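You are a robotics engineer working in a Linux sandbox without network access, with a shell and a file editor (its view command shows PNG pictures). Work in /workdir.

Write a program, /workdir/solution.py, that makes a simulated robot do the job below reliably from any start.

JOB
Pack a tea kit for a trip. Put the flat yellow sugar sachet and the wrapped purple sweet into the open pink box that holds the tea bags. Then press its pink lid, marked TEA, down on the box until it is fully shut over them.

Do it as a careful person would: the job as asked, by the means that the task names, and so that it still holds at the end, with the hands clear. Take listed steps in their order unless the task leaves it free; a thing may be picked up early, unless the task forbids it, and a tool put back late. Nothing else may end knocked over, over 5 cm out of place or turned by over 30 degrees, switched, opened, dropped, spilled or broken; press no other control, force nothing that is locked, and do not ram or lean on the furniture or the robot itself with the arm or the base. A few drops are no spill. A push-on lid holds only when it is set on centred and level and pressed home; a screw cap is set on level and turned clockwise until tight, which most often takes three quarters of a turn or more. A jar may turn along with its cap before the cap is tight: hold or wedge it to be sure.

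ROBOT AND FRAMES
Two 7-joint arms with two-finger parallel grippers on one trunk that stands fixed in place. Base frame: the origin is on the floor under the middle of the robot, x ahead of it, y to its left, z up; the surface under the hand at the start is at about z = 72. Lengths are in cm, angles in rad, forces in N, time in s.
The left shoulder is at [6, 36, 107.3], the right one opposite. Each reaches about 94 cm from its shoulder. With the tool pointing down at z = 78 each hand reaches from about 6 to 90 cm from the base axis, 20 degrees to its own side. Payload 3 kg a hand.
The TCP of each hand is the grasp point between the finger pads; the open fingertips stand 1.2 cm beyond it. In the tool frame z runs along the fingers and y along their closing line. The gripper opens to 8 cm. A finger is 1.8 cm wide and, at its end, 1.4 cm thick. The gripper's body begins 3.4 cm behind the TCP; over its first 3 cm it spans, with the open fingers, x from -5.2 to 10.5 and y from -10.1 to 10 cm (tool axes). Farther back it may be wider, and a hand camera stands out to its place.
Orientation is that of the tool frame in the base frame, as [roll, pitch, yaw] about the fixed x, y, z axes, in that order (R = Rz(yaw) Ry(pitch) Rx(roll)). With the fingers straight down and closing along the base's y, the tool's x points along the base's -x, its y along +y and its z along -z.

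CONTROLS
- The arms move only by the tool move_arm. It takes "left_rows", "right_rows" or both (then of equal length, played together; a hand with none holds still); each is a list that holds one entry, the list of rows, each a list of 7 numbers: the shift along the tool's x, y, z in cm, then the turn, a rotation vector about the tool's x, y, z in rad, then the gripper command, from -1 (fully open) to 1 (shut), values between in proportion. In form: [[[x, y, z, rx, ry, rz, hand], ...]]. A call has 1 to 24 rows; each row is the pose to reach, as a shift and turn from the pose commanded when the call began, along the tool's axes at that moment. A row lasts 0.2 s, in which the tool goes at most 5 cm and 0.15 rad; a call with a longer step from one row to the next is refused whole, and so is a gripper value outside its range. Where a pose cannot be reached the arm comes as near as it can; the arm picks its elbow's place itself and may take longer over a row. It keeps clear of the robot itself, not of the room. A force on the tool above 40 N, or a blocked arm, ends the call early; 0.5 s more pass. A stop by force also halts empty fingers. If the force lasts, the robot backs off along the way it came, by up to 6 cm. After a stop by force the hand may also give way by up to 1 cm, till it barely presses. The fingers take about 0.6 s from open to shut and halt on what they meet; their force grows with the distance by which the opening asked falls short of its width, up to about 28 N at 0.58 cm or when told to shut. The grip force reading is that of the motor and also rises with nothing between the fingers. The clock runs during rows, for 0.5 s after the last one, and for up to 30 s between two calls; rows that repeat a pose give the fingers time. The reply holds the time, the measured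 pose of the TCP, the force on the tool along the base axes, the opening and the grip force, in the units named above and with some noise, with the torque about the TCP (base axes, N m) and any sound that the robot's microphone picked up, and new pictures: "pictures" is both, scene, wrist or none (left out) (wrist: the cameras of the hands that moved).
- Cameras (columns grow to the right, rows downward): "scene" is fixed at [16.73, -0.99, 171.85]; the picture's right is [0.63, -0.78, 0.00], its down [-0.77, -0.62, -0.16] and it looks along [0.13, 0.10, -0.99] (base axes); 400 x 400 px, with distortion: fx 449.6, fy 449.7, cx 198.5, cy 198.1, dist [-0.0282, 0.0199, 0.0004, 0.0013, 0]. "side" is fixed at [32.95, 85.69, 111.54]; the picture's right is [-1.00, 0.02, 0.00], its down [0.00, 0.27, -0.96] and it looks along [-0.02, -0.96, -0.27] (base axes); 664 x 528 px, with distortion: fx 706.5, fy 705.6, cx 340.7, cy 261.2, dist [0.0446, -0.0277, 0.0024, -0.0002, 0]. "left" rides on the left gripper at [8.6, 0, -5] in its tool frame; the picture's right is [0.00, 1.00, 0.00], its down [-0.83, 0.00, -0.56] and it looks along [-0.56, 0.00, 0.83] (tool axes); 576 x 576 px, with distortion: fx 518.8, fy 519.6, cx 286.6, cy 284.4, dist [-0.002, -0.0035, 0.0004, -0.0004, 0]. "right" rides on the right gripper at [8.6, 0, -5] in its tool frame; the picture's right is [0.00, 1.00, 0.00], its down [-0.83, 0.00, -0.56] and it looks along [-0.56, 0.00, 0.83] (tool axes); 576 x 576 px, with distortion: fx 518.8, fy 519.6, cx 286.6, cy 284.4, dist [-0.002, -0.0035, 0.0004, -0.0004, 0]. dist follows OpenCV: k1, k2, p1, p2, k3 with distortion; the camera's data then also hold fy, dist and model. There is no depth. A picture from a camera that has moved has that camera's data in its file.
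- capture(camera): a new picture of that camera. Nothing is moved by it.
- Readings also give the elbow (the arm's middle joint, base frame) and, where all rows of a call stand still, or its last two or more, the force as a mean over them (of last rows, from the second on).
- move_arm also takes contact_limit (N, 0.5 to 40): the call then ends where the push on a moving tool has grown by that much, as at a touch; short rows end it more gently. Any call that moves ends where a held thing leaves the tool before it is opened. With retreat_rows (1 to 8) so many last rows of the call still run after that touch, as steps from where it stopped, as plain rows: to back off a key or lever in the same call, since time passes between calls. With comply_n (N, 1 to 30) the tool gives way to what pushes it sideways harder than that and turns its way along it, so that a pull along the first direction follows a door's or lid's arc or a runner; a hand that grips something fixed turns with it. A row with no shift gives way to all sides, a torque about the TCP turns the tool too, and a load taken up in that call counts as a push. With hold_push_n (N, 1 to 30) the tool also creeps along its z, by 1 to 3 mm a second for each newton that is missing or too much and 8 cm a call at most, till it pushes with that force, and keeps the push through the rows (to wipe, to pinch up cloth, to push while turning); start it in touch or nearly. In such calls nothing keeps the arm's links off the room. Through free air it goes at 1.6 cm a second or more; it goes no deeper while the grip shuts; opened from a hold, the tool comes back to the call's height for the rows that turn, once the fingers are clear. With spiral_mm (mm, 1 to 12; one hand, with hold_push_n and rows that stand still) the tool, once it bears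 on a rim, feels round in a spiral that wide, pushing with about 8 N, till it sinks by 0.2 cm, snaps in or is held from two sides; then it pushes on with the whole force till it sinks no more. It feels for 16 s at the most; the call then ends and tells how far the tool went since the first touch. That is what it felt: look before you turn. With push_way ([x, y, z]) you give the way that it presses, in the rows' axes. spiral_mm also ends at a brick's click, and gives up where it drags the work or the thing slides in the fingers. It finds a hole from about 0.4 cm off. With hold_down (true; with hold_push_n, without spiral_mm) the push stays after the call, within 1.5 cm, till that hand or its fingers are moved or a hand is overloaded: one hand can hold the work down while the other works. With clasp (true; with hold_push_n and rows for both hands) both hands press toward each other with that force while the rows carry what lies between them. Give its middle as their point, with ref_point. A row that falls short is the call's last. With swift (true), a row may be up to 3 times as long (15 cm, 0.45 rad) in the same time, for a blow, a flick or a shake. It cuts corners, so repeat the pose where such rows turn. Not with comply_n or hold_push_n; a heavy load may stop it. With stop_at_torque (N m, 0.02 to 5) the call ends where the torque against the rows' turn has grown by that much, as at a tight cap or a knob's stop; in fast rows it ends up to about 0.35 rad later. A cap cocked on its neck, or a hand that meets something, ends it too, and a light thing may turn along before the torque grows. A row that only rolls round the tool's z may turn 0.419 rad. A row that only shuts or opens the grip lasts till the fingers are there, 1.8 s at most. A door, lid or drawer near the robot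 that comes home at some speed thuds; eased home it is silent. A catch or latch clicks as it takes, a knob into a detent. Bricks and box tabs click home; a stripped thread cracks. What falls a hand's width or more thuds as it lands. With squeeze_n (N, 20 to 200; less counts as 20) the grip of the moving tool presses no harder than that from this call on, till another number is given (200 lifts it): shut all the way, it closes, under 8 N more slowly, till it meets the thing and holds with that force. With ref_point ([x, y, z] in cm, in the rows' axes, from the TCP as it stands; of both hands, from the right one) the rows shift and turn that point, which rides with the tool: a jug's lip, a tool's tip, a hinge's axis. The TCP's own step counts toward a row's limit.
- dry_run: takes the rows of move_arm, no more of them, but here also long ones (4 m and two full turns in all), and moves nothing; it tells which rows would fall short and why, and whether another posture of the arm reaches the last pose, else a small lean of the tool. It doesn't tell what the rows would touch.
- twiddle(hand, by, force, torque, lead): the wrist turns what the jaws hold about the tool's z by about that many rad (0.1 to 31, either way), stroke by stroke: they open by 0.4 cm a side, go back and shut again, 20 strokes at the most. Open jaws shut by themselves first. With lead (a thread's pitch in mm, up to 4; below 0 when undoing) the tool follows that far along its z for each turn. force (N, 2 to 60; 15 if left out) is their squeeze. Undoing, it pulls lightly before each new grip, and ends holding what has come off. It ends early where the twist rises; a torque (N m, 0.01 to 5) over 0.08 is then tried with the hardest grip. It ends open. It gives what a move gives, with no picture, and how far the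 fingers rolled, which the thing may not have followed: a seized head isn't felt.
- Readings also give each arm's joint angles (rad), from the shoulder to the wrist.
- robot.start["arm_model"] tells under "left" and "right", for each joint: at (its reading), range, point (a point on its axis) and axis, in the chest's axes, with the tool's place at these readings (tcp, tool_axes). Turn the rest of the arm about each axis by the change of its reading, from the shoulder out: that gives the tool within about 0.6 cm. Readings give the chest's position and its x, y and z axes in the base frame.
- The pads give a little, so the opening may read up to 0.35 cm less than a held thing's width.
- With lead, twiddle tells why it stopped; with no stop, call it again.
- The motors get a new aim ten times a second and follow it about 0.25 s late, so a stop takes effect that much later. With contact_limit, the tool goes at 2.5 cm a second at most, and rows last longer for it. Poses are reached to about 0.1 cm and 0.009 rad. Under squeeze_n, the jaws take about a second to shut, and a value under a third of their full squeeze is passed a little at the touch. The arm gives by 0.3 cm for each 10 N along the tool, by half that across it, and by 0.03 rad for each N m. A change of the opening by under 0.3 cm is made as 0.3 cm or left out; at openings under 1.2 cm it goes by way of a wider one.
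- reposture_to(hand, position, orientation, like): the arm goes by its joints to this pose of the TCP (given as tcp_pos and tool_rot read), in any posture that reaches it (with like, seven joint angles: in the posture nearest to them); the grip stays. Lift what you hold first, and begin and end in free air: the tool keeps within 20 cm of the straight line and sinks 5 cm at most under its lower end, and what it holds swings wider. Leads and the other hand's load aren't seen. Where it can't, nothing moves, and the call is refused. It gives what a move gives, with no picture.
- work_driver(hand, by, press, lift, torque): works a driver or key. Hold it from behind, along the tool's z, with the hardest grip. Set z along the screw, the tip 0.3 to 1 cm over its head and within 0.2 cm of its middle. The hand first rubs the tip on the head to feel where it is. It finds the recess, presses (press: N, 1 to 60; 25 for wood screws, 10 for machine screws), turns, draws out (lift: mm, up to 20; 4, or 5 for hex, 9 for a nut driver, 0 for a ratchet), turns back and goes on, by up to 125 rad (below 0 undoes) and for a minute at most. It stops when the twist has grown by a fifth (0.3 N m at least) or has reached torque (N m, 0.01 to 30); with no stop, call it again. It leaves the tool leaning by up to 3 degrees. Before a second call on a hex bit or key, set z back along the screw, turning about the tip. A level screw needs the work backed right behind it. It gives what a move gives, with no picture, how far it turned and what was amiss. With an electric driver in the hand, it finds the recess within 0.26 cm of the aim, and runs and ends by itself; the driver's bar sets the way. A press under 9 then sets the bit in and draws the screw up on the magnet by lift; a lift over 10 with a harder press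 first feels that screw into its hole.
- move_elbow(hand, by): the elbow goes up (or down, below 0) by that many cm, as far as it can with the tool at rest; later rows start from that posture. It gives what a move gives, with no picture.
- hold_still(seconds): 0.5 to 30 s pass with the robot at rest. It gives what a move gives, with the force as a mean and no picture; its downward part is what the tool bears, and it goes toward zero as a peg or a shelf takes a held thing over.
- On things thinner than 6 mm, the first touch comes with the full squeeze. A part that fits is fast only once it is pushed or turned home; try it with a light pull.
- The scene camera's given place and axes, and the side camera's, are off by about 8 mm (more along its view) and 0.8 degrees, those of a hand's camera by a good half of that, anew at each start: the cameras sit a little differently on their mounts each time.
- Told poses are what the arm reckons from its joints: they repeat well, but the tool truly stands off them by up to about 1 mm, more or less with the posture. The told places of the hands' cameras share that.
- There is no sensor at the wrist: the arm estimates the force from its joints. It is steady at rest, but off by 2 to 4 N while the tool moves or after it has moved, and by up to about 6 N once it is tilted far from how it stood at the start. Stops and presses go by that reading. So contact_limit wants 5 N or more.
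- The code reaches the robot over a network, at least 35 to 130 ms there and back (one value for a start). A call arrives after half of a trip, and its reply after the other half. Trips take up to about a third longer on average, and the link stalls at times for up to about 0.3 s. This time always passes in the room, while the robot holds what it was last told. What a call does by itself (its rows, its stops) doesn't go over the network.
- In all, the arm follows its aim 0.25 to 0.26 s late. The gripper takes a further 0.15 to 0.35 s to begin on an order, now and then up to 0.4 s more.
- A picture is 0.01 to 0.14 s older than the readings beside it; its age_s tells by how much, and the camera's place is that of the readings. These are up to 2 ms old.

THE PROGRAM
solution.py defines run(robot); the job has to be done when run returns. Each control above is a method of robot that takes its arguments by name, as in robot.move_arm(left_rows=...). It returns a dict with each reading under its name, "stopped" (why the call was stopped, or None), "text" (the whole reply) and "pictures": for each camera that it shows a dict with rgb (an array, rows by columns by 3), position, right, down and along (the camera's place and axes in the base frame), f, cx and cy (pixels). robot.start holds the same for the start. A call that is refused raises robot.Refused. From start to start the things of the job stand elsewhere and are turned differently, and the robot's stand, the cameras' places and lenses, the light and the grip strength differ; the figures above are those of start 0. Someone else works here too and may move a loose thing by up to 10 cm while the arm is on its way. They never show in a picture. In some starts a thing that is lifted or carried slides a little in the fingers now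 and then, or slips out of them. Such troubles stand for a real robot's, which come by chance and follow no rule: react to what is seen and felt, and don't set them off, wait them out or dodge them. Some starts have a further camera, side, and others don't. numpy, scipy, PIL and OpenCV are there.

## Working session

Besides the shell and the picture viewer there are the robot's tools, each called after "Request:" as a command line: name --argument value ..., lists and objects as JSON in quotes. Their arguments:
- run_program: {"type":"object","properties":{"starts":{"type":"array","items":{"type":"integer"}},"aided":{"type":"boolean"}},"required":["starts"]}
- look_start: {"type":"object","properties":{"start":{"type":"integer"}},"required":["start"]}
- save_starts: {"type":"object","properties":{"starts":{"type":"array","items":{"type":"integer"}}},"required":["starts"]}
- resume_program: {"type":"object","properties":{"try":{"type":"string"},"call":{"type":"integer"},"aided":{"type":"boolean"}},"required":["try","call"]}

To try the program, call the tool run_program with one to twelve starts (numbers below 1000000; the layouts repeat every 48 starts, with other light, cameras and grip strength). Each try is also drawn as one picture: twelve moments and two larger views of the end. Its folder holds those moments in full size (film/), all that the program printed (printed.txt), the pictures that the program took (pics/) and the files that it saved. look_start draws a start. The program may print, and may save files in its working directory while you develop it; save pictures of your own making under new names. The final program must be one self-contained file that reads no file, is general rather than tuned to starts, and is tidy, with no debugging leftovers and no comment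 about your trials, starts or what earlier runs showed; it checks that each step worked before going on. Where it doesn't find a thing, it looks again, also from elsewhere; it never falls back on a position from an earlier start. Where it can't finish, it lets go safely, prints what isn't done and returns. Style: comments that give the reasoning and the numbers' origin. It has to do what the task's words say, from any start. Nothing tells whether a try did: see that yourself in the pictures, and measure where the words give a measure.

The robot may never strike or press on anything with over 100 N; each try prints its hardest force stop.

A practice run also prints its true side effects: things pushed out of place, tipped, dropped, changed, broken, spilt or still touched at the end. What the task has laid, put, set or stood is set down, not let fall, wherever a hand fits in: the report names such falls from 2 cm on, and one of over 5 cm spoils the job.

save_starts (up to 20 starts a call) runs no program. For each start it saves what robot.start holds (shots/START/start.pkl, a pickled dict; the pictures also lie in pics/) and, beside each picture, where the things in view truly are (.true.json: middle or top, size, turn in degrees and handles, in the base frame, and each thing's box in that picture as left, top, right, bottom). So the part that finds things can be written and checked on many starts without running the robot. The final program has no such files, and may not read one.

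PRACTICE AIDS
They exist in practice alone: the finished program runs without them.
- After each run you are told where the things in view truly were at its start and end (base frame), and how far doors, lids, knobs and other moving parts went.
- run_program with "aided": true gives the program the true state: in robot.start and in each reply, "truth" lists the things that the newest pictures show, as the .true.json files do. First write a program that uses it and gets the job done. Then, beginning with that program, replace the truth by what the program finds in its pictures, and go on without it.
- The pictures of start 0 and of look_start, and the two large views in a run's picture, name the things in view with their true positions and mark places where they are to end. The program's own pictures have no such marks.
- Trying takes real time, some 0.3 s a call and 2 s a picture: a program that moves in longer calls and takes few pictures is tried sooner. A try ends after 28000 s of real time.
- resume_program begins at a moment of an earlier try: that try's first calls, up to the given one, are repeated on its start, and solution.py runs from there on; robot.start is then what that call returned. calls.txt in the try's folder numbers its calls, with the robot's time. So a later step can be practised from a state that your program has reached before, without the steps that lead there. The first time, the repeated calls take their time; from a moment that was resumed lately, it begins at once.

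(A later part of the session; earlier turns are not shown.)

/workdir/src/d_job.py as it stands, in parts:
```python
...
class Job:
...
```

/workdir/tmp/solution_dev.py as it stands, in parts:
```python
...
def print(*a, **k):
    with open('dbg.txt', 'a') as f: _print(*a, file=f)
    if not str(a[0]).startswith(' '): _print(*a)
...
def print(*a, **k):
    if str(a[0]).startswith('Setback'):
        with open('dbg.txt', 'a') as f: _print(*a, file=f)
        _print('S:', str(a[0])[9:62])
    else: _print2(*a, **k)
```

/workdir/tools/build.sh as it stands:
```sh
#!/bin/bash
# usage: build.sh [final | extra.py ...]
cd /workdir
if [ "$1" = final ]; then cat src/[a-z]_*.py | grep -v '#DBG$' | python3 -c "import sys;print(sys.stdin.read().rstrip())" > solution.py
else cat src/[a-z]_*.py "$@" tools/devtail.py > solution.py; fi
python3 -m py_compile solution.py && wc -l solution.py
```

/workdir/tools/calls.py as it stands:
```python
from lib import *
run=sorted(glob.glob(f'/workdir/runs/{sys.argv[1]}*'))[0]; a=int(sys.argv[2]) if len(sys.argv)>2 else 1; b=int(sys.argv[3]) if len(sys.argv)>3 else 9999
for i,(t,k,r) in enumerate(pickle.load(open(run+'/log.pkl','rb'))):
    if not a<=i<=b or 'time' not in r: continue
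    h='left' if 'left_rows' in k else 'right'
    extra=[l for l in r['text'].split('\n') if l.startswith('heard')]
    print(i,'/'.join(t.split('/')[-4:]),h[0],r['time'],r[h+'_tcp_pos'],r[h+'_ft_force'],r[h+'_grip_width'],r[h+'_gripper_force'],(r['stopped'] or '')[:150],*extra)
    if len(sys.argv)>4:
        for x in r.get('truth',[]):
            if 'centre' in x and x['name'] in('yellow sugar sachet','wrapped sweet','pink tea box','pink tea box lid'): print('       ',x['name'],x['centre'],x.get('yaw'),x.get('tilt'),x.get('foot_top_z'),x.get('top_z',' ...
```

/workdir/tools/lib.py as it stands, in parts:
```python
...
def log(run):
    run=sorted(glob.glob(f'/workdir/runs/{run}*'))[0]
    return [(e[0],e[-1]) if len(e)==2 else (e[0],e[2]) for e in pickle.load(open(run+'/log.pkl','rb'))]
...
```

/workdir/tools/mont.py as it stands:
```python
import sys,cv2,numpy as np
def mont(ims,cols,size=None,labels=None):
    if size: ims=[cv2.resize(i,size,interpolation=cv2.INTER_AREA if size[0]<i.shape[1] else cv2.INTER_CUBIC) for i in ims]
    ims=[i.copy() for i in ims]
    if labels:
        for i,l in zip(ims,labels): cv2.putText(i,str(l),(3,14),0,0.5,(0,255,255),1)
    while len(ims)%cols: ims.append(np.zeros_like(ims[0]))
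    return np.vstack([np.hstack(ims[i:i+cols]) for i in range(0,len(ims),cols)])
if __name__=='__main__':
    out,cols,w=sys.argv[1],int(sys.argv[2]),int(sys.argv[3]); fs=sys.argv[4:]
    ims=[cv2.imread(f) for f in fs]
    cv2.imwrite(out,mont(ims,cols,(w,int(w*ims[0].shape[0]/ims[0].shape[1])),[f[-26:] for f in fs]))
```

```bash
cd /workdir/tools; python3 calls.py 035_start161 2>/dev/null | sed -n 28,60p | cut -c1-220; cat pinch2.py; python3 pinch2.py 035
```

```text
29 look/look/move/follow l 54.6 [39.89, -10.04, 82.02] [-1.1, -1.0, 1.0] 2.81 0.0 
30 fetch/pick/move/follow l 56.8 [39.86, -10.03, 78.24] [0.2, 0.5, -0.5] 2.81 0.2 
31 look/look/move/follow l 57.6 [39.86, -10.03, 78.26] [0.3, 0.6, -0.3] 2.81 0.1 
32 fetch/pick/move/follow l 60.1 [39.91, -10.1, 75.02] [-0.5, -1.2, -0.6] 2.81 0.2 
33 fetch/pick/feel/follow l 62.5 [39.85, -10.14, 73.39] [0.9, -0.9, 1.0] 2.81 0.1 
34 pinch/grip/move/follow l 64.7 [39.92, -10.12, 73.37] [0.4, -0.9, 0.1] 1.43 0.1 
35 pinch/grip/move/follow l 65.5 [39.92, -10.12, 73.37] [0.4, -0.8, 0.1] 1.43 0.1 
36 pinch/grip/move/follow l 66.4 [39.92, -10.12, 73.37] [0.5, -0.9, 0.2] 1.43 0.0 
37 pinch/grip/move/follow l 67.2 [39.92, -10.12, 73.37] [0.4, -0.9, 0.1] 1.43 0.0 
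38 pinch/grip/move/follow l 68.1 [39.92, -10.12, 73.37] [0.5, -0.9, 0.1] 1.43 0.1 
39 pinch/grip/move/follow l 69.4 [39.92, -10.12, 73.37] [0.5, -1.0, 0.2] 1.13 0.1 
40 pinch/grip/move/follow l 70.3 [39.92, -10.12, 73.37] [0.4, -1.0, 0.1] 1.13 0.1 
41 pinch/grip/move/follow l 71.1 [39.92, -10.12, 73.37] [0.4, -0.9, 0.1] 1.13 0.0 
42 pinch/grip/move/follow l 72.0 [39.92, -10.12, 73.37] [0.5, -0.8, 0.1] 1.13 0.1 
43 pinch/grip/move/follow l 72.8 [39.92, -10.12, 73.37] [0.4, -0.9, 0.1] 1.13 0.1 
44 pinch/grip/move/follow l 74.1 [39.92, -10.12, 73.4] [0.5, -0.9, 0.7] 0.62 2.7 
45 pinch/grip/move/follow l 75.4 [39.93, -10.13, 73.38] [-0.2, -0.5, 2.0] 0.24 11.6 
46 pinch/grip/move/follow l 77.3 [39.94, -10.13, 73.48] [0.0, 0.3, 0.6] 0.32 8.2 stopped in row 1 (left hand): the held thing left the tool; the commanded pose is now the measured one
47 recover/rise_to/move/follow l 79.7 [39.94, -10.14, 81.98] [-1.6, 0.3, -0.8] 0.32 8.1 
48 fly/rise_to/move/follow l 81.3 [39.94, -10.12, 94.98] [-0.4, 0.1, -1.1] 0.32 7.9 
49 survey/views_round/find/fly r 83.1 [40.67, -59.72, 102.0] [-1.1, 0.2, 0.0] 7.99 0.0 
50 look/look/move/follow l 83.9 [44.0, -7.23, 95.0] [-1.9, -0.4, -1.0] 0.32 7.7 
51 fly/rise_to/move/follow l 85.2 [43.95, -7.24, 101.99] [0.0, 1.2, 0.1] 0.32 8.1 
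52 guesses/use/park/fly r 88.4 [40.63, -59.76, 102.02] [-0.9, 0.5, 0.8] 7.99 0.0 
54 survey/views_round/find/fly r 91.8 [40.71, -59.75, 102.01] [-1.5, 0.6, -0.1] 7.99 0.1 
55 look/look/move/follow l 92.7 [28.1, 6.09, 94.96] [0.0, -0.1, 0.1] 0.32 7.5 
56 survey/views_round/find/fly r 94.1 [40.7, -59.8, 102.01] [-1.2, 0.5, -0.6] 7.99 0.0 
57 look/look/move/follow l 94.9 [35.9, -0.15, 95.01] [-0.7, -0.7, 0.1] 0.32 7.5 
58 fly/rise_to/move/follow l 96.2 [35.87, -0.05, 104.03] [-0.6, 1.2, -2.0] 0.32 8.2 
59 views_round/find/guesses/fly r 98.8 [40.71, -59.74, 102.02] [-1.3, 0.8, 0.1] 7.99 0.1 
60 guesses/look/move/follow l 99.7 [41.31, 28.88, 103.99] [-0.9, -1.2, 1.0] 0.32 7.7 
61 views_round/find/guesses/fly r 101.4 [40.7, -59.77, 102.01] [-1.2, 0.7, -0.1] 7.99 0.0 
62 guesses/look/move/follow l 102.2 [36.61, 10.21, 104.02] [0.5, 0.4, 1.9] 0.32 7.7 
from lib import *
for run in sorted(glob.glob(f'/workdir/runs/{sys.argv[1]}*')):
    print(run.split('/')[-1])
    L=pickle.load(open(run+'/log.pkl','rb'))
    for i,(t,k,r) in enumerate(L):
        if 'pick/grip' in t:
            h='left' if 'left_rows' in k else 'right'
            if (1-k[h+'_rows'][0][-1][6])*4<0.5: continue
            out=[]
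            for j in range(i,i+5):
                kk=L[j][1]
                if h+'_rows' in kk: out.append('%.2f>%.2f F%.1f %.1fs'%((1-kk[h+'_rows'][0][-1][6])*4,L[j][2][h+'_grip_width'],L[j][2][h+'_gripper_force'],L[j][2]['time']-L[j-1][2]['time']))
            s=[[x for x in L[j][2].get('truth',[]) if 'sachet' in x['name'] and 'top_z' in x] for j in (i+1,i+3)]
            print('  ',i,' | '.join(out),s[0] and s[0][0]['top_z'],s[1] and s[1][0]['centre'][2])
035_start161
035_start162
035_start163
035_start165
035_start166
035_start167
035_start168
035_start169
035_start170
035_start171
035_start173
035_start174
```

```bash
cd /workdir; ls runs/035_start161 runs/035_start161/pics | head -60; cat tools/devtail.py; cat tools/show.py; cat tools/calls.py
```

```text
runs/035_start161:
calls.txt
dbg.txt
film
film.png
log.pkl
pics
printed.txt
solution.py

runs/035_start161/pics:
000_left.json
000_left.png
000_right.json
000_right.png
000_scene.json
000_scene.png
000_side.json
000_side.png
003_scene.json
003_scene.png
005_left.json
005_left.png
008_left.json
008_left.png
010_left.json
010_left.png
013_left.json
013_left.png
015_left.json
015_left.png
018_left.json
018_left.png
020_left.json
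020_left.png
024_left.json
024_left.png
027_left.json
027_left.png
030_left.json
030_left.png
032_left.json
032_left.png
036_left.json
036_left.png
038_left.json
038_left.png
062_left.json
062_left.png
066_scene.json
066_scene.png
068_left.json
068_left.png
071_left.json
071_left.png
074_left.json
074_left.png
077_left.json
077_left.png
079_left.json


# ---- development logging (never part of the final file)
import pickle as _pk, time as _tm, traceback as _tb
class _Log:
    def __init__(s, robot):
        s._r = robot; s.start = robot.start; s.Refused = robot.Refused; s.log = [('start', {}, robot.start)]
    def __getattr__(s, n):
        f = getattr(s._r, n)
        def call(**k):
            r = f(**k)
            st = [x.name for x in _tb.extract_stack()[:-1] if 'solution' in x.filename or x.filename.startswith('<')]
            s.log.append(('/'.join(st[2:]), {a: b for a, b in k.items()}, r))
            return r
        return call
np.set_printoptions(suppress=True, linewidth=200, legacy="1.25")
_run = run
def run(robot):
    g = _Log(robot)
    try:
        _run(g)
    finally:
        _pk.dump(g.log, open('log.pkl', 'wb'))
_print = print
def print(*a, **k):
    with open('dbg.txt', 'a') as f: _print(*a, file=f)
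    if not str(a[0]).startswith(' '): _print(*a)
_print2 = print
def print(*a, **k):
    if str(a[0]).startswith('Setback'):
        with open('dbg.txt', 'a') as f: _print(*a, file=f)
        _print('S:', str(a[0])[9:62])
    else: _print2(*a, **k)
from lib import *
run=sys.argv[1]; a=int(sys.argv[2]) if len(sys.argv)>2 else 0; b=int(sys.argv[3]) if len(sys.argv)>3 else None
w=int(sys.argv[4]) if len(sys.argv)>4 else 300
ims=[];labs=[]
for i,(t,r) in enumerate(log(run)):
    if i<max(a,1) or (b and i>b): continue
    for c,p in (r.get('pictures') or {}).items():
        ims.append(cv2.resize(p['rgb'][...,::-1],(w,w),interpolation=cv2.INTER_AREA)); labs.append(f"{i} {t.split('/')[-3] if t.count('/')>1 else t} {c[0]} {r[c+'_tcp_pos'][2] if c in('left','right') else ''}")
cv2.imwrite('/workdir/tmp/a.png',mont(ims,max(1,1800//w),None,labs))
from lib import *
run=sorted(glob.glob(f'/workdir/runs/{sys.argv[1]}*'))[0]; a=int(sys.argv[2]) if len(sys.argv)>2 else 1; b=int(sys.argv[3]) if len(sys.argv)>3 else 9999
for i,(t,k,r) in enumerate(pickle.load(open(run+'/log.pkl','rb'))):
    if not a<=i<=b or 'time' not in r: continue
    h='left' if 'left_rows' in k else 'right'
    extra=[l for l in r['text'].split('\n') if l.startswith('heard')]
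    print(i,'/'.join(t.split('/')[-4:]),h[0],r['time'],r[h+'_tcp_pos'],r[h+'_ft_force'],r[h+'_grip_width'],r[h+'_gripper_force'],(r['stopped'] or '')[:150],*extra)
    if len(sys.argv)>4:
        for x in r.get('truth',[]):
            if 'centre' in x and x['name'] in('yellow sugar sachet','wrapped sweet','pink tea box','pink tea box lid'): print('       ',x['name'],x['centre'],x.get('yaw'),x.get('tilt'),x.get('foot_top_z'),x.get('top_z',''))
```

```bash
cd /workdir/tools; cat > pinch3.py <<'E'
from lib import *
for run in sorted(glob.glob(f'/workdir/runs/{sys.argv[1]}*')):
    L=pickle.load(open(run+'/log.pkl','rb'))
    out=[]
    for i,(t,k,r) in enumerate(L):
        if 'pinch/' in t:
            h='left' if 'left_rows' in k else 'right'
            out.append('%.2f>%.2f F%.1f'%((1-k[h+'_rows'][0][-1][6])*4,r[h+'_grip_width'],r[h+'_gripper_force']))
        elif out:
            print(run.split('/')[-1],i,'|'.join(out)); out=[]
E
ls ../runs | tail -60 | tr '\n' ' '; echo; python3 pinch3.py 034; python3 pinch3.py 035; python3 show.py 035_start161 28 50 400
```

```text
025_start11 025_start2 025_start24 025_start3 025_start5 025_start66 026_start28 027_start28 028_start13 028_start2 028_start20 028_start24 028_start31 028_start66 029_start13 029_start20 029_start61 029_start7 030_start144 030_start145 030_start146 030_start148 030_start150 030_start152 030_start153 030_start154 030_start156 030_start158 030_start159 030_start160 031_start160 031_start17 032_start150 032_start152 032_start160 032_start17 032_start24 032_start25 033_start150 033_start160 034_start150 034_start152 034_start160 034_start17 034_start24 034_start25 034_start68 034_start9 035_start161 035_start162 035_start163 035_start165 035_start166 035_start167 035_start168 035_start169 035_start170 035_start171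 035_start173 035_start174 
034_start150 40 1.40>1.42 F1.3|1.42>1.42 F0.9|1.42>1.42 F1.8|1.42>1.42 F0.8|1.42>1.42 F1.3
034_start150 71 1.40>1.24 F1.3|1.24>1.24 F1.0|1.24>1.24 F0.8|1.24>1.24 F1.9|1.24>1.24 F0.7
034_start150 107 1.40>1.44 F0.3|1.44>1.44 F0.5|1.44>1.44 F0.1|1.44>1.44 F0.2|1.44>1.44 F0.1|1.10>1.06 F1.9|1.06>1.04 F1.3|1.04>1.04 F1.5|1.04>1.04 F1.7|1.04>1.04 F1.4
034_start152 40 1.40>1.44 F2.0|1.44>1.44 F1.3|1.44>1.44 F1.0|1.44>1.44 F1.2|1.44>1.44 F0.9
034_start152 71 1.40>1.25 F1.8|1.25>1.25 F0.9|1.25>1.25 F0.9|1.25>1.25 F0.9|1.25>1.25 F1.4
034_start152 102 1.40>1.37 F0.6|1.37>1.37 F1.0|1.37>1.37 F0.5|1.37>1.37 F0.4|1.37>1.37 F1.0
034_start160 50 1.40>1.49 F0.0|1.49>1.47 F0.1|1.47>1.47 F0.0|1.47>1.47 F0.2|1.47>1.47 F0.0|1.10>1.07 F0.4|1.07>1.07 F0.3|1.07>1.07 F0.2|1.07>1.07 F0.2|1.07>1.07 F0.1|0.80>0.84 F0.4|0.84>0.84 F0.4|0.84>0.84 F1.1|0.84>0.84 F0.6|0.84>0.84 F1.1
034_start160 91 1.40>1.45 F0.2|1.45>1.45 F0.0|1.45>1.45 F0.0|1.45>1.45 F0.1|1.45>1.45 F0.1|1.10>1.15 F0.2|1.15>1.15 F0.6|1.15>1.15 F0.0|1.15>1.15 F0.2|1.15>1.15 F0.2|0.80>0.80 F1.5|0.80>0.80 F1.0|0.80>0.80 F0.8|0.80>0.80 F1.4|0.80>0.80 F1.4
034_start160 132 1.40>1.41 F0.0|1.41>1.41 F0.2|1.41>1.41 F0.1|1.41>1.41 F0.1|1.41>1.41 F0.0|1.10>1.09 F0.0|1.09>1.09 F0.1|1.09>1.09 F0.6|1.09>1.09 F0.4|1.09>1.09 F0.8|0.80>0.71 F0.1|0.71>0.59 F2.8|0.59>0.57 F3.5|0.57>0.57 F3.2|0.57>0.57 F3.0
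034_start17 41 1.40>1.44 F1.4|1.44>1.44 F1.0|1.44>1.44 F1.5|1.44>1.44 F1.0|1.44>1.44 F0.7
034_start17 72 1.40>1.38 F0.1|1.38>1.32 F0.7|1.32>1.32 F1.3|1.32>1.32 F0.8|1.32>1.32 F0.1
034_start17 108 1.40>1.44 F0.5|1.44>1.44 F0.0|1.44>1.44 F0.3|1.44>1.44 F0.4|1.44>1.44 F0.4|1.10>1.12 F0.7|1.12>1.12 F1.0|1.12>1.12 F1.0|1.12>1.12 F0.6|1.12>1.12 F0.9
034_start24 40 1.40>1.22 F2.0|1.22>1.22 F1.8|1.22>1.22 F2.1|1.22>1.22 F1.2|1.22>1.22 F1.2
034_start24 81 1.40>1.41 F0.2|1.41>1.41 F0.1|1.41>1.41 F0.5|1.41>1.41 F0.2|1.41>1.41 F0.4|1.10>1.06 F1.6|1.06>1.09 F0.4|1.09>1.09 F0.6|1.09>1.09 F0.7|1.09>1.09 F0.3|0.80>0.74 F1.9|0.74>0.74 F2.0|0.74>0.74 F2.4|0.74>0.74 F1.8|0.74>0.74 F1.8
034_start24 122 1.40>1.44 F0.0|1.44>1.44 F0.0|1.44>1.44 F0.1|1.44>1.44 F0.0|1.44>1.44 F0.1|1.10>1.15 F0.0|1.15>1.15 F0.7|1.15>1.15 F0.1|1.15>1.15 F0.1|1.15>1.15 F0.2|0.80>0.75 F2.0|0.75>0.75 F2.6|0.75>0.75 F2.3|0.75>0.75 F2.0|0.75>0.75 F1.4
034_start25 51 1.40>1.42 F0.0|1.42>1.42 F0.1|1.42>1.42 F0.0|1.42>1.42 F0.2|1.42>1.42 F0.0|1.10>1.12 F0.0|1.12>1.12 F0.1|1.12>1.12 F0.1|1.12>1.12 F0.1|1.12>1.12 F0.0|0.80>0.76 F1.6|0.76>0.76 F1.7|0.76>0.76 F1.7|0.76>0.76 F2.0|0.76>0.76 F1.8
034_start25 92 1.40>1.36 F0.0|1.36>1.36 F0.0|1.36>1.36 F0.1|1.36>1.36 F0.1|1.36>1.36 F0.1|1.10>1.06 F0.3|1.06>1.06 F0.2|1.06>1.06 F0.6|1.06>1.06 F0.1|1.06>1.06 F0.1|0.80>0.80 F1.5|0.80>0.80 F1.7|0.80>0.80 F1.7|0.80>0.80 F1.3|0.80>0.80 F0.7
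034_start25 133 1.40>1.40 F0.1|1.40>1.40 F0.0|1.40>1.40 F0.0|1.40>1.40 F0.1|1.40>1.40 F0.0|1.10>1.10 F0.1|1.10>1.10 F0.1|1.10>1.10 F0.1|1.10>1.10 F0.0|1.10>1.10 F0.0|0.80>0.76 F2.0|0.76>0.76 F1.7|0.76>0.76 F1.5|0.76>0.76 F1.5|0.76>0.76 F1.4
034_start68 39 1.40>1.22 F1.2|1.22>1.19 F1.3|1.19>1.19 F1.1|1.19>1.19 F1.1|1.19>1.19 F1.6
034_start68 75 1.40>1.39 F0.7|1.39>1.39 F1.0|1.39>1.39 F0.8|1.39>1.39 F0.6|1.39>1.39 F0.2|1.10>1.16 F1.2|1.16>1.16 F1.1|1.16>1.16 F1.5|1.16>1.16 F1.3|1.16>1.16 F1.9
034_start68 111 1.40>1.45 F0.6|1.45>1.45 F0.7|1.45>1.45 F0.5|1.45>1.45 F0.1|1.45>1.45 F0.5|1.10>1.10 F2.0|1.10>1.10 F1.3|1.10>1.10 F1.7|1.10>1.10 F1.4|1.10>1.10 F1.7
034_start9 41 1.40>1.43 F1.0|1.43>1.43 F1.4|1.43>1.43 F0.9|1.43>1.43 F0.6|1.43>1.43 F1.1
034_start9 77 1.40>1.50 F0.1|1.50>1.33 F0.5|1.33>1.33 F0.7|1.33>1.33 F0.7|1.33>1.33 F0.2|1.10>1.09 F2.1|1.09>1.09 F2.3|1.09>1.09 F1.5|1.09>1.09 F1.5|1.09>1.09 F1.5
034_start9 118 1.40>1.36 F0.1|1.36>1.36 F0.1|1.36>1.36 F0.1|1.36>1.36 F0.0|1.36>1.36 F0.0|1.10>1.09 F0.1|1.09>1.09 F0.7|1.09>1.09 F0.4|1.09>1.09 F0.6|1.09>1.09 F0.4|0.80>0.68 F3.3|0.68>0.71 F3.0|0.71>0.71 F3.3|0.71>0.71 F2.7|0.71>0.71 F2.8
035_start161 47 1.40>1.43 F0.1|1.43>1.43 F0.1|1.43>1.43 F0.0|1.43>1.43 F0.0|1.43>1.43 F0.1|1.10>1.13 F0.1|1.13>1.13 F0.1|1.13>1.13 F0.0|1.13>1.13 F0.1|1.13>1.13 F0.1|0.80>0.62 F2.7|0.62>0.24 F11.6|0.24>0.32 F8.2
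035_start162 41 1.40>1.26 F1.5|1.26>1.26 F1.1|1.26>1.24 F1.1|1.24>1.24 F1.8|1.24>1.24 F1.2
035_start163 39 1.40>1.24 F1.2|1.24>1.22 F1.1|1.22>1.22 F0.8|1.22>1.22 F1.0|1.22>1.22 F0.5
035_start165 40 1.40>1.43 F1.0|1.43>1.43 F1.2|1.43>1.43 F0.6|1.43>1.43 F1.0|1.43>1.43 F1.2
035_start166 39 1.40>1.23 F2.1|1.23>1.23 F1.5|1.23>1.23 F1.0|1.23>1.23 F1.7|1.23>1.23 F1.4
035_start167 40 1.40>1.40 F1.4|1.40>1.40 F1.2|1.40>1.40 F1.3|1.40>1.40 F1.4|1.40>1.40 F0.9
035_start168 40 1.40>1.26 F1.8|1.26>1.26 F1.3|1.26>1.22 F1.3|1.22>1.22 F1.4|1.22>1.22 F1.3
035_start169 40 1.40>1.26 F1.7|1.26>1.23 F1.6|1.23>1.23 F1.2|1.23>1.23 F1.9|1.23>1.23 F1.4
035_start170 41 1.40>1.42 F1.4|1.42>1.42 F1.5|1.42>1.42 F1.1|1.42>1.42 F1.2|1.42>1.42 F1.4
035_start171 39 1.40>1.22 F1.9|1.22>1.22 F1.1|1.22>1.22 F1.3|1.22>1.22 F1.1|1.22>1.22 F0.8
035_start173 41 1.40>1.44 F1.1|1.44>1.44 F0.6|1.44>1.44 F0.6|1.44>1.44 F1.0|1.44>1.44 F1.0
035_start174 49 1.40>1.35 F0.0|1.35>1.35 F0.0|1.35>1.35 F0.0|1.35>1.35 F0.1|1.35>1.35 F0.0|1.10>1.14 F0.0|1.14>1.14 F0.0|1.14>1.14 F0.1|1.14>1.14 F0.0|1.14>1.14 F0.0|0.80>0.48 F4.8|0.48>0.42 F6.4|0.42>0.59 F3.3|0.59>0.60 F3.3|0.60>0.60 F2.6
```

View /workdir/runs/035_start161/film.png

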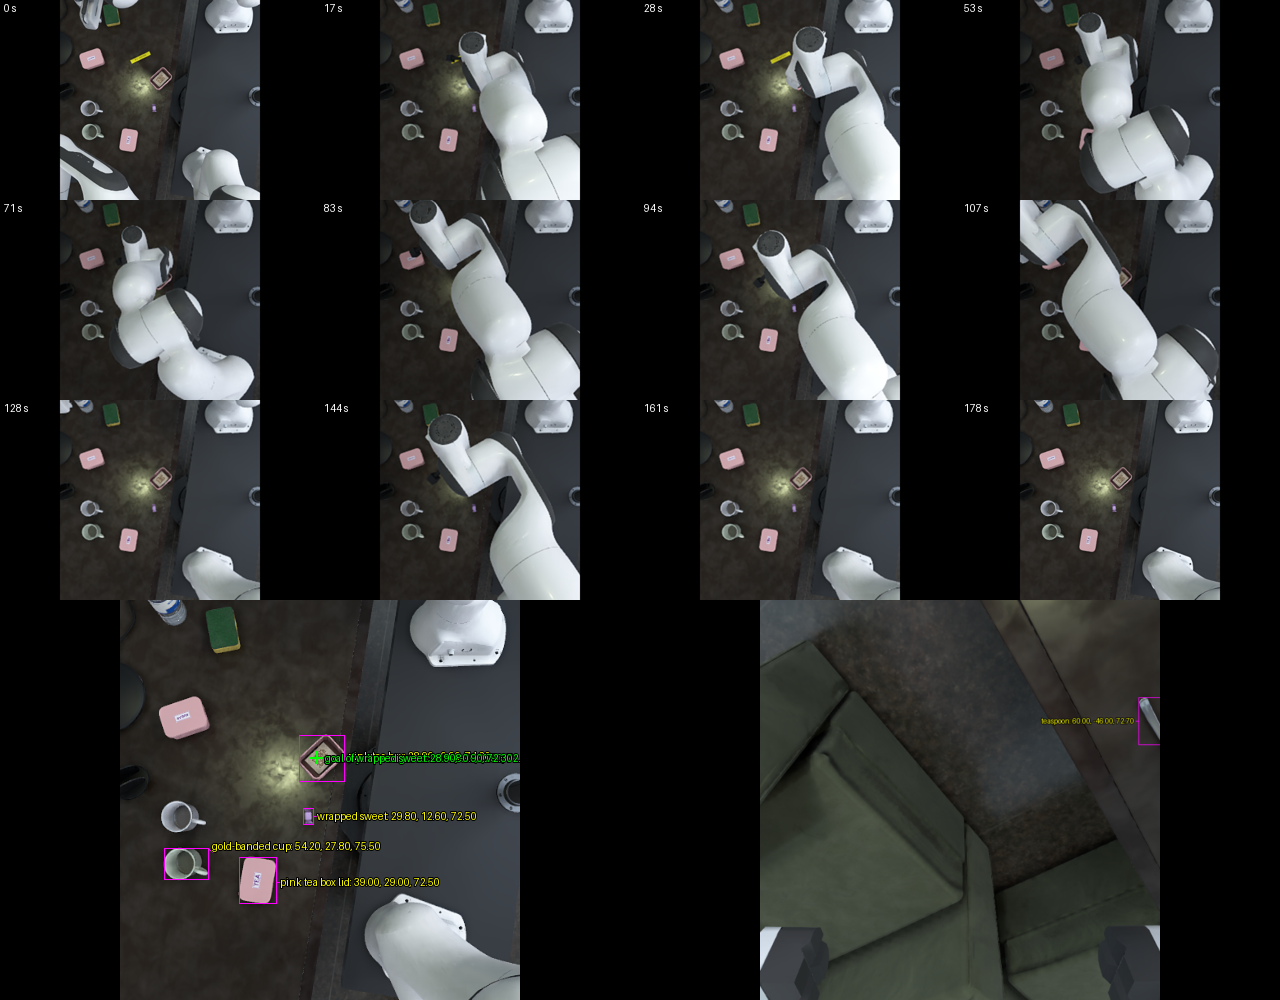

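```bash
cd /workdir/tools; python3 - <<'E'
from lib import *
ims=[];labs=[]
for run in ['035_start174','035_start170','034_start160','034_start25']:
    L=pickle.load(open('/workdir/runs/'+run+'/log.pkl','rb'))
    i0=[i for i,(t,k,r) in enumerate(L) if 'pinch/' in t][0]
    idx=[i for i,(t,k,r) in enumerate(L) if r.get('pictures') and i>i0][:2]
    for i in idx:
        for c,p in L[i][2]['pictures'].items():
            ims.append(cv2.resize(p['rgb'][230:530,140:440,::-1],(440,440),interpolation=cv2.INTER_CUBIC)); labs.append(f"{run} {i} {L[i][2][c+'_grip_width']}")
        for x in L[i][2].get('truth',[]):
            if 'sachet' in x['name'] and 'centre' in x: print(run,i,{k:v for k,v in x.items() if k not in('box','name')})
cv2.imwrite('/workdir/tmp/a.png',mont(ims,4,None,labs))
E
cat x7.py; for r in 031 032 033; do python3 pinch2.py $r; python3 pinch3.py $r; done
```

```text
035_start174 49 {'centre': [35.0, -15.1, 72.6], 'corners': [[38.9, -13.4, 72.4], [37.9, -11.9, 72.5], [31.1, -16.8, 72.6], [32.1, -18.2, 72.5]], 'top_z': 73.5}
035_start174 51 {'centre': [35.0, -15.0, 74.5], 'corners': [[38.9, -13.4, 74.3], [37.9, -11.9, 74.4], [31.1, -16.8, 74.5], [32.1, -18.2, 74.5]], 'top_z': 75.4}
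035_start170 41 {'centre': [45.0, -10.0, 72.3], 'corners': [[49.0, -8.2, 72.3], [48.0, -6.8, 72.3], [40.9, -11.7, 72.3], [41.9, -13.2, 72.3]], 'top_z': 72.7}
035_start170 43 {'centre': [44.9, -10.0, 74.3], 'corners': [[48.9, -8.2, 74.3], [47.9, -6.8, 74.3], [40.9, -11.7, 74.3], [41.9, -13.2, 74.3]], 'top_z': 74.8}
034_start160 50 {'centre': [55.0, -15.1, 72.5], 'corners': [[58.9, -13.3, 72.4], [58.0, -11.9, 72.4], [51.1, -16.9, 72.4], [52.1, -18.2, 72.4]], 'top_z': 73.3}
034_start160 52 {'centre': [55.0, -15.1, 74.5], 'corners': [[59.0, -13.4, 74.5], [58.0, -11.9, 74.4], [51.1, -16.9, 74.4], [52.1, -18.3, 74.4]], 'top_z': 75.3}
034_start25 51 {'centre': [35.0, -10.0, 72.5], 'corners': [[39.0, -8.3, 72.3], [38.0, -6.9, 72.4], [31.1, -11.7, 72.3], [32.1, -13.1, 72.3]], 'top_z': 73.3}
034_start25 53 {'centre': [35.0, -10.0, 74.4], 'corners': [[39.0, -8.4, 74.3], [38.0, -6.9, 74.3], [31.1, -11.8, 74.2], [32.1, -13.2, 74.2]], 'top_z': 75.2}

def run(robot):
    job=Job(robot)
    job.insist(job.find,BOX)
    job.arms[0].grip(8.0,squeeze_n=20) if robot.start['left_tcp_pos'][0]*100%2<1 else None
    def cycle():
        job.pick(SACHET); job.arm.rise_to(78); job.look(); job.lay_aside(True)
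    for k in range(2): job.insist(cycle)
    job.insist(job.pack,SACHET)
031_start160
032_start150
   35 1.35>1.19 F2.0 1.0s | 1.35>1.19 F1.3 0.8s | 1.35>1.48 F0.0 2.0s | 1.35>1.48 F0.1 0.8s | 2.18>2.18 F0.1 1.3s 73.0 72.4
   57 1.22>1.06 F1.2 1.5s | 1.22>1.06 F1.9 0.8s | 1.22>1.04 F1.8 1.7s | 1.22>1.04 F1.7 0.8s | 1.22>1.04 F0.8 1.1s 73.0 74.3
   83 1.09>1.08 F0.8 1.3s | 1.09>1.08 F0.8 0.8s | 1.09>1.08 F1.0 1.7s | 1.09>1.08 F1.2 0.8s | 1.09>1.08 F0.9 1.1s 73.1 74.4
   109 0.96>1.01 F1.4 1.2s | 0.96>1.01 F1.3 0.9s | 0.96>1.01 F0.7 1.4s | 0.96>1.01 F0.9 0.9s | 0.96>1.01 F1.5 1.0s 73.2 74.4
   135 0.83>0.85 F2.1 1.2s | 0.83>0.85 F2.5 0.9s | 0.83>0.85 F1.9 1.6s | 0.83>0.85 F2.6 0.9s | 0.83>0.85 F2.3 1.2s 73.2 74.4
032_start152
   35 1.35>1.22 F1.5 1.1s | 1.35>1.22 F1.7 0.8s | 1.35>1.22 F1.2 1.6s | 1.35>1.22 F1.1 0.7s | 1.35>1.22 F1.3 1.0s 72.9 74.3
   62 1.22>1.22 F1.2 1.1s | 1.22>1.22 F0.8 0.8s | 1.22>1.22 F1.0 1.6s | 1.22>1.22 F1.0 0.7s | 1.22>1.22 F1.9 1.0s 72.9 74.3
   89 1.09>1.14 F0.6 1.9s | 1.09>1.14 F0.3 0.7s | 1.09>1.14 F1.0 1.6s | 1.09>1.14 F0.9 0.8s | 1.09>1.14 F0.4 1.0s 73.1 74.4
   116 0.96>0.91 F2.1 1.1s | 0.96>0.91 F2.2 0.8s | 0.96>0.91 F1.9 1.6s | 0.96>0.91 F2.0 0.7s | 0.96>0.91 F2.2 1.2s 73.1 74.3
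032_start160
   35 1.35>1.36 F1.5 0.9s | 1.35>1.36 F1.2 0.7s | 1.35>1.36 F0.7 1.4s | 1.35>1.36 F1.1 0.8s | 1.35>1.36 F1.3 0.9s 72.8 74.3
   62 1.22>1.13 F1.2 1.1s | 1.22>1.13 F1.4 0.8s | 1.22>1.13 F1.5 1.4s | 1.22>1.13 F1.6 0.7s | 1.22>1.13 F1.4 1.0s 73.0 74.4
   89 1.09>1.13 F1.1 1.8s | 1.09>1.13 F0.5 0.7s | 1.09>1.13 F0.5 1.4s | 1.09>1.13 F1.2 0.8s | 1.09>1.13 F0.9 1.0s 73.0 74.3
   116 0.96>0.92 F2.6 1.2s | 0.96>0.92 F1.2 0.7s | 0.96>0.92 F1.8 1.6s | 0.96>0.92 F2.2 0.7s | 0.96>0.92 F1.1 1.4s 73.1 74.3
032_start17
   36 1.35>1.34 F1.4 1.0s | 1.35>1.32 F0.9 0.7s | 1.35>1.32 F1.2 1.7s | 1.35>1.32 F1.4 0.7s | 1.35>1.32 F1.1 1.0s 72.8 74.3
   63 1.22>1.04 F1.9 1.0s | 1.22>1.16 F0.5 1.5s | 1.22>1.16 F0.8 1.4s | 1.22>1.16 F1.1 0.7s | 1.22>1.16 F1.2 1.0s 73.0 74.3
   90 1.09>1.08 F1.2 1.2s | 1.09>1.08 F1.7 0.8s | 1.09>1.08 F1.9 1.4s | 1.09>1.08 F1.9 0.7s | 1.09>1.08 F1.6 1.0s 73.0 74.4
   117 0.96>0.56 F5.0 1.9s | 0.96>0.94 F1.2 0.7s | 0.96>0.96 F1.3 1.6s | 0.96>0.96 F1.7 0.8s | 0.96>0.96 F1.3 1.0s 73.2 74.4
032_start24
   35 1.35>1.36 F0.5 1.2s | 1.35>1.36 F0.8 0.7s | 1.35>1.36 F2.0 1.6s | 1.35>1.36 F0.7 0.8s | 1.35>1.36 F1.1 1.0s 72.8 74.3
   62 1.22>1.06 F2.0 1.1s | 1.22>1.06 F0.8 0.8s | 1.22>1.34 F0.0 1.9s | 1.22>1.34 F0.1 0.7s | 2.04>2.03 F0.1 1.3s 73.0 72.4
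   84 1.09>1.09 F1.6 1.2s | 1.09>1.09 F1.4 0.7s | 1.09>1.09 F1.7 1.7s | 1.09>1.09 F1.7 0.7s | 1.09>1.09 F1.6 1.0s 73.0 74.4
   110 0.96>1.02 F1.7 1.0s | 0.96>1.02 F1.3 0.7s | 0.96>1.02 F1.9 1.6s | 0.96>1.02 F2.0 0.8s | 0.96>1.02 F2.1 1.0s 73.0 74.4
   136 0.83>0.90 F2.1 1.0s | 0.83>0.90 F2.3 0.8s | 0.83>0.90 F2.5 1.4s | 0.83>0.90 F2.4 0.7s | 0.83>0.90 F2.6 1.2s 73.1 74.4
032_start25
   36 1.35>1.36 F1.2 1.2s | 1.35>1.36 F1.4 0.7s | 1.35>1.36 F1.3 1.5s | 1.35>1.36 F1.4 0.7s | 1.35>1.36 F1.3 1.2s 72.8 74.3
   63 1.22>1.06 F1.3 1.1s | 1.22>1.06 F1.6 0.8s | 1.22>1.04 F1.2 1.4s | 1.22>1.04 F1.5 0.7s | 1.22>1.04 F0.7 1.0s 73.0 74.4
033_start150Traceback (most recent call last):
  File "/workdir/tools/pinch2.py", line 4, in <module>
    L=pickle.load(open(run+'/log.pkl','rb'))
                  ~~~~^^^^^^^^^^^^^^^^^^^^^
FileNotFoundError: [Errno 2] No such file or directory: '/workdir/runs/031_start160/log.pkl'
Traceback (most recent call last):
  File "/workdir/tools/pinch3.py", line 3, in <module>
    L=pickle.load(open(run+'/log.pkl','rb'))
                  ~~~~^^^^^^^^^^^^^^^^^^^^^
FileNotFoundError: [Errno 2] No such file or directory: '/workdir/runs/031_start160/log.pkl'
Traceback (most recent call last):
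  File "/workdir/tools/pinch2.py", line 4, in <module>
    L=pickle.load(open(run+'/log.pkl','rb'))
                  ~~~~^^^^^^^^^^^^^^^^^^^^^
FileNotFoundError: [Errno 2] No such file or directory: '/workdir/runs/033_start150/log.pkl'
Traceback (most recent call last):
  File "/workdir/tools/pinch3.py", line 3, in <module>
    L=pickle.load(open(run+'/log.pkl','rb'))
                  ~~~~^^^^^^^^^^^^^^^^^^^^^
FileNotFoundError: [Errno 2] No such file or directory: '/workdir/runs/033_start150/log.pkl'
```

View /workdir/tmp/a.png

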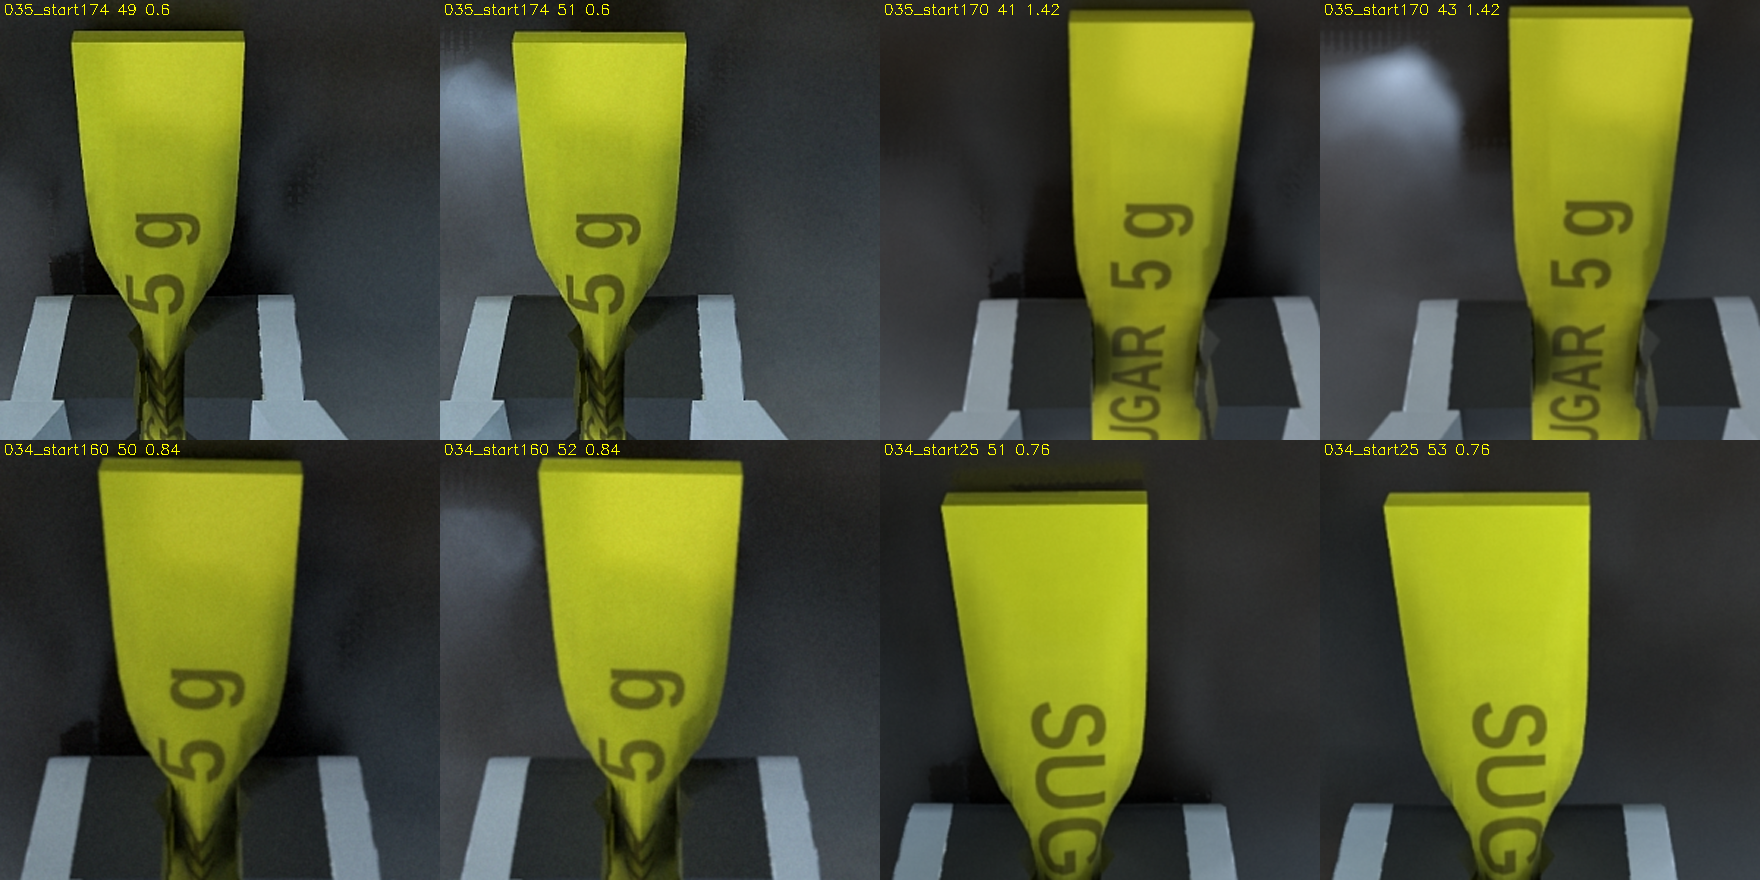

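```bash
cd /workdir; cat > tools/x8.py <<'E'

def run(robot):
    job=Job(robot); arm=job.arms[0]
    def go(ws,**k):
        t=arm.reply['time']
        arm.reply=robot.move_arm(left_rows=[[[0,0,0,0,0,0,1-w/4] for w in ws]],**k)
        return arm.reply['time']-t, arm.width
    for tag,a,ws,sq in (('A',2.8,[1.4],200),('B',2.8,[1.4],20),('C',1.9,[1.4],200),('D',1.9,[1.4],20),('E',2.8,list(np.linspace(2.7,1.4,10)),200),('F',1.75,[1.4],200)):
        out=[]
        for k in range(24):
            go([a],squeeze_n=sq); w0=arm.width
            d,w=go(ws)
            out.append('%.2f>%.2f/%.1f'%(w0,w,d))
        print(' ',tag,' '.join(out))
E
tools/build.sh tools/x8.py
```

```text
1291 solution.py
```

Request:
run_program --starts '[161,170]' --aided true

```text
start 161: the program ran to its end; ended at 401 s after 288 calls; force stops 0; side effects: none; picture: runs/036_start161/film.png
truly, at the start (base frame, cm): yellow sugar sachet middle [40.0, -10.0, 72.3]; pink tea box top [28.9, -0.9, 72.3], turned -128.0 degrees; wrapped sweet middle [29.8, 12.6, 72.5], turned -76.0 degrees; pink tea box middle [28.9, -0.9, 74.3], turned -128.0 degrees; gold-banded cup middle [54.2, 27.8, 75.5], turned 165.0 degrees; pink sugar box lid middle [61.5, -5.0, 76.5], turned 28.0 degrees; water bottle middle [70.0, -31.0, 82.6], turned -90.0 degrees; sponge middle [57.0, -28.0, 73.6]; pink sugar box middle [61.5, -5.0, 74.3], turned 28.0 degrees; gold-banded cup middle [56.6, 17.6, 75.5], turned 175.0 degrees; small paper scrap middle [70.4, 42.7, 72.1], its own corners [[69.9, 43.8, 72.1], [69.9, 41.6, 72.1], [70.9, 41.6, 72.1], [70.9, 43.8, 72.0]], 100% lying open; pink tea box lid middle [39.0, 29.0, 72.5], turned -90.0 degrees; tea bag middle [28.9, -0.9, 74.4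]; tea bag middle [28.9, -0.9, 73.6]; teaspoon middle [59.0, -41.0, 72.7], turned -1.0 degrees; black napkin holder middle [72.5, 11.5, 75.7], turned -140.0 degrees
truly, at the end (base frame, cm): yellow sugar sachet middle [40.0, -10.0, 72.3]; pink tea box top [28.9, -0.9, 72.3], turned -128.0 degrees; wrapped sweet middle [29.8, 12.6, 72.5], turned -76.0 degrees; pink tea box middle [28.9, -0.9, 74.3], turned -128.0 degrees; gold-banded cup middle [54.2, 27.8, 75.5], turned 165.0 degrees; pink sugar box lid middle [61.5, -5.0, 76.5], turned 28.0 degrees; water bottle middle [70.0, -31.0, 82.6], turned -90.0 degrees; sponge middle [57.0, -28.0, 73.6]; pink sugar box middle [61.5, -5.0, 74.3], turned 28.0 degrees; gold-banded cup middle [56.6, 17.6, 75.5], turned 175.0 degrees; small paper scrap middle [70.4, 42.7, 72.1], its own corners [[69.9, 43.8, 72.1], [69.9, 41.6, 72.1], [70.9, 41.6, 72.1], [70.9, 43.8, 72.0]], 100% lying open; pink tea box lid middle [39.0, 29.0, 72.5], turned -90.0 degrees; tea bag middle [28.9, -0.9, 74.4]; tea bag middle [28.9, -0.9, 73.6]; teaspoon middle [59.0, -41.0, 72.7], turned -1.0 degrees; black napkin holder middle [72.5, 11.5, 75.7], turned -140.0 degrees

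start 170: the program ran to its end; ended at 366 s after 288 calls; force stops 0; side effects: none; picture: runs/036_start170/film.png
truly, at the start (base frame, cm): yellow sugar sachet middle [45.0, -10.0, 72.3]; pink tea box top [50.5, 11.7, 72.3], turned -70.0 degrees; wrapped sweet middle [49.1, -19.9, 72.5], turned 72.0 degrees; pink tea box middle [50.5, 11.7, 74.3], turned -70.0 degrees; water bottle middle [75.0, -31.0, 82.6], turned -90.0 degrees; pink sugar box lid middle [66.5, -5.0, 76.5], turned 28.0 degrees; gold-banded cup middle [59.2, 27.9, 75.5], turned 165.0 degrees; sponge middle [62.0, -28.0, 73.6]; pink sugar box middle [66.5, -5.0, 74.3], turned 28.0 degrees; pink tea box lid middle [44.0, 29.0, 72.5], turned -90.0 degrees; gold-banded cup middle [61.6, 17.6, 75.5], turned 175.0 degrees; kettle base contact middle [86.5, -8.0, 74.6], slid to -0.0 (shut 0.0, open 0.4); black kettle base middle [86.5, -8.0, 73.2], turned -90.0 degrees; small paper scrap middle [75.4, 42.7, 72.1], its own corners [[74.9, 43.8, 72.1], [74.9, 41.6, 72.1], [75.9, 41.6, 72.1], [75.9, 43.8, 72.0]], 100% lying open; tea bag middle [50.5, 11.7, 74.4]; black kettle base cord middle [87.4, -29.6, 72.9]
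truly, at the end (base frame, cm): yellow sugar sachet middle [45.0, -10.0, 72.3]; pink tea box top [50.5, 11.7, 72.3], turned -70.0 degrees; wrapped sweet middle [49.1, -19.9, 72.5], turned 72.0 degrees; pink tea box middle [50.5, 11.7, 74.3], turned -70.0 degrees; water bottle middle [75.0, -31.0, 82.6], turned -90.0 degrees; pink sugar box lid middle [66.5, -5.0, 76.5], turned 28.0 degrees; gold-banded cup middle [59.2, 27.9, 75.5], turned 165.0 degrees; sponge middle [62.0, -28.0, 73.6]; pink sugar box middle [66.5, -5.0, 74.3], turned 28.0 degrees; pink tea box lid middle [44.0, 29.0, 72.5], turned -90.0 degrees; gold-banded cup middle [61.6, 17.6, 75.5], turned 175.0 degrees; kettle base contact middle [86.5, -8.0, 74.6], slid to -0.0 (shut 0.0, open 0.4); black kettle base middle [86.5, -8.0, 73.2], turned -90.0 degrees; small paper scrap middle [75.4, 42.7, 72.1], its own corners [[74.9, 43.8, 72.1], [74.9, 41.6, 72.1], [75.9, 41.6, 72.1], [75.9, 43.8, 72.0]], 100% lying open; tea bag middle [50.5, 11.7, 74.4]; black kettle base cord middle [87.4, -29.6, 72.9]
truly, parts that move: kettle base contact slides from 0 (shut) to 4 (open) mm: -0 at the start, -0 to -0 on the way, -0 at the end
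```

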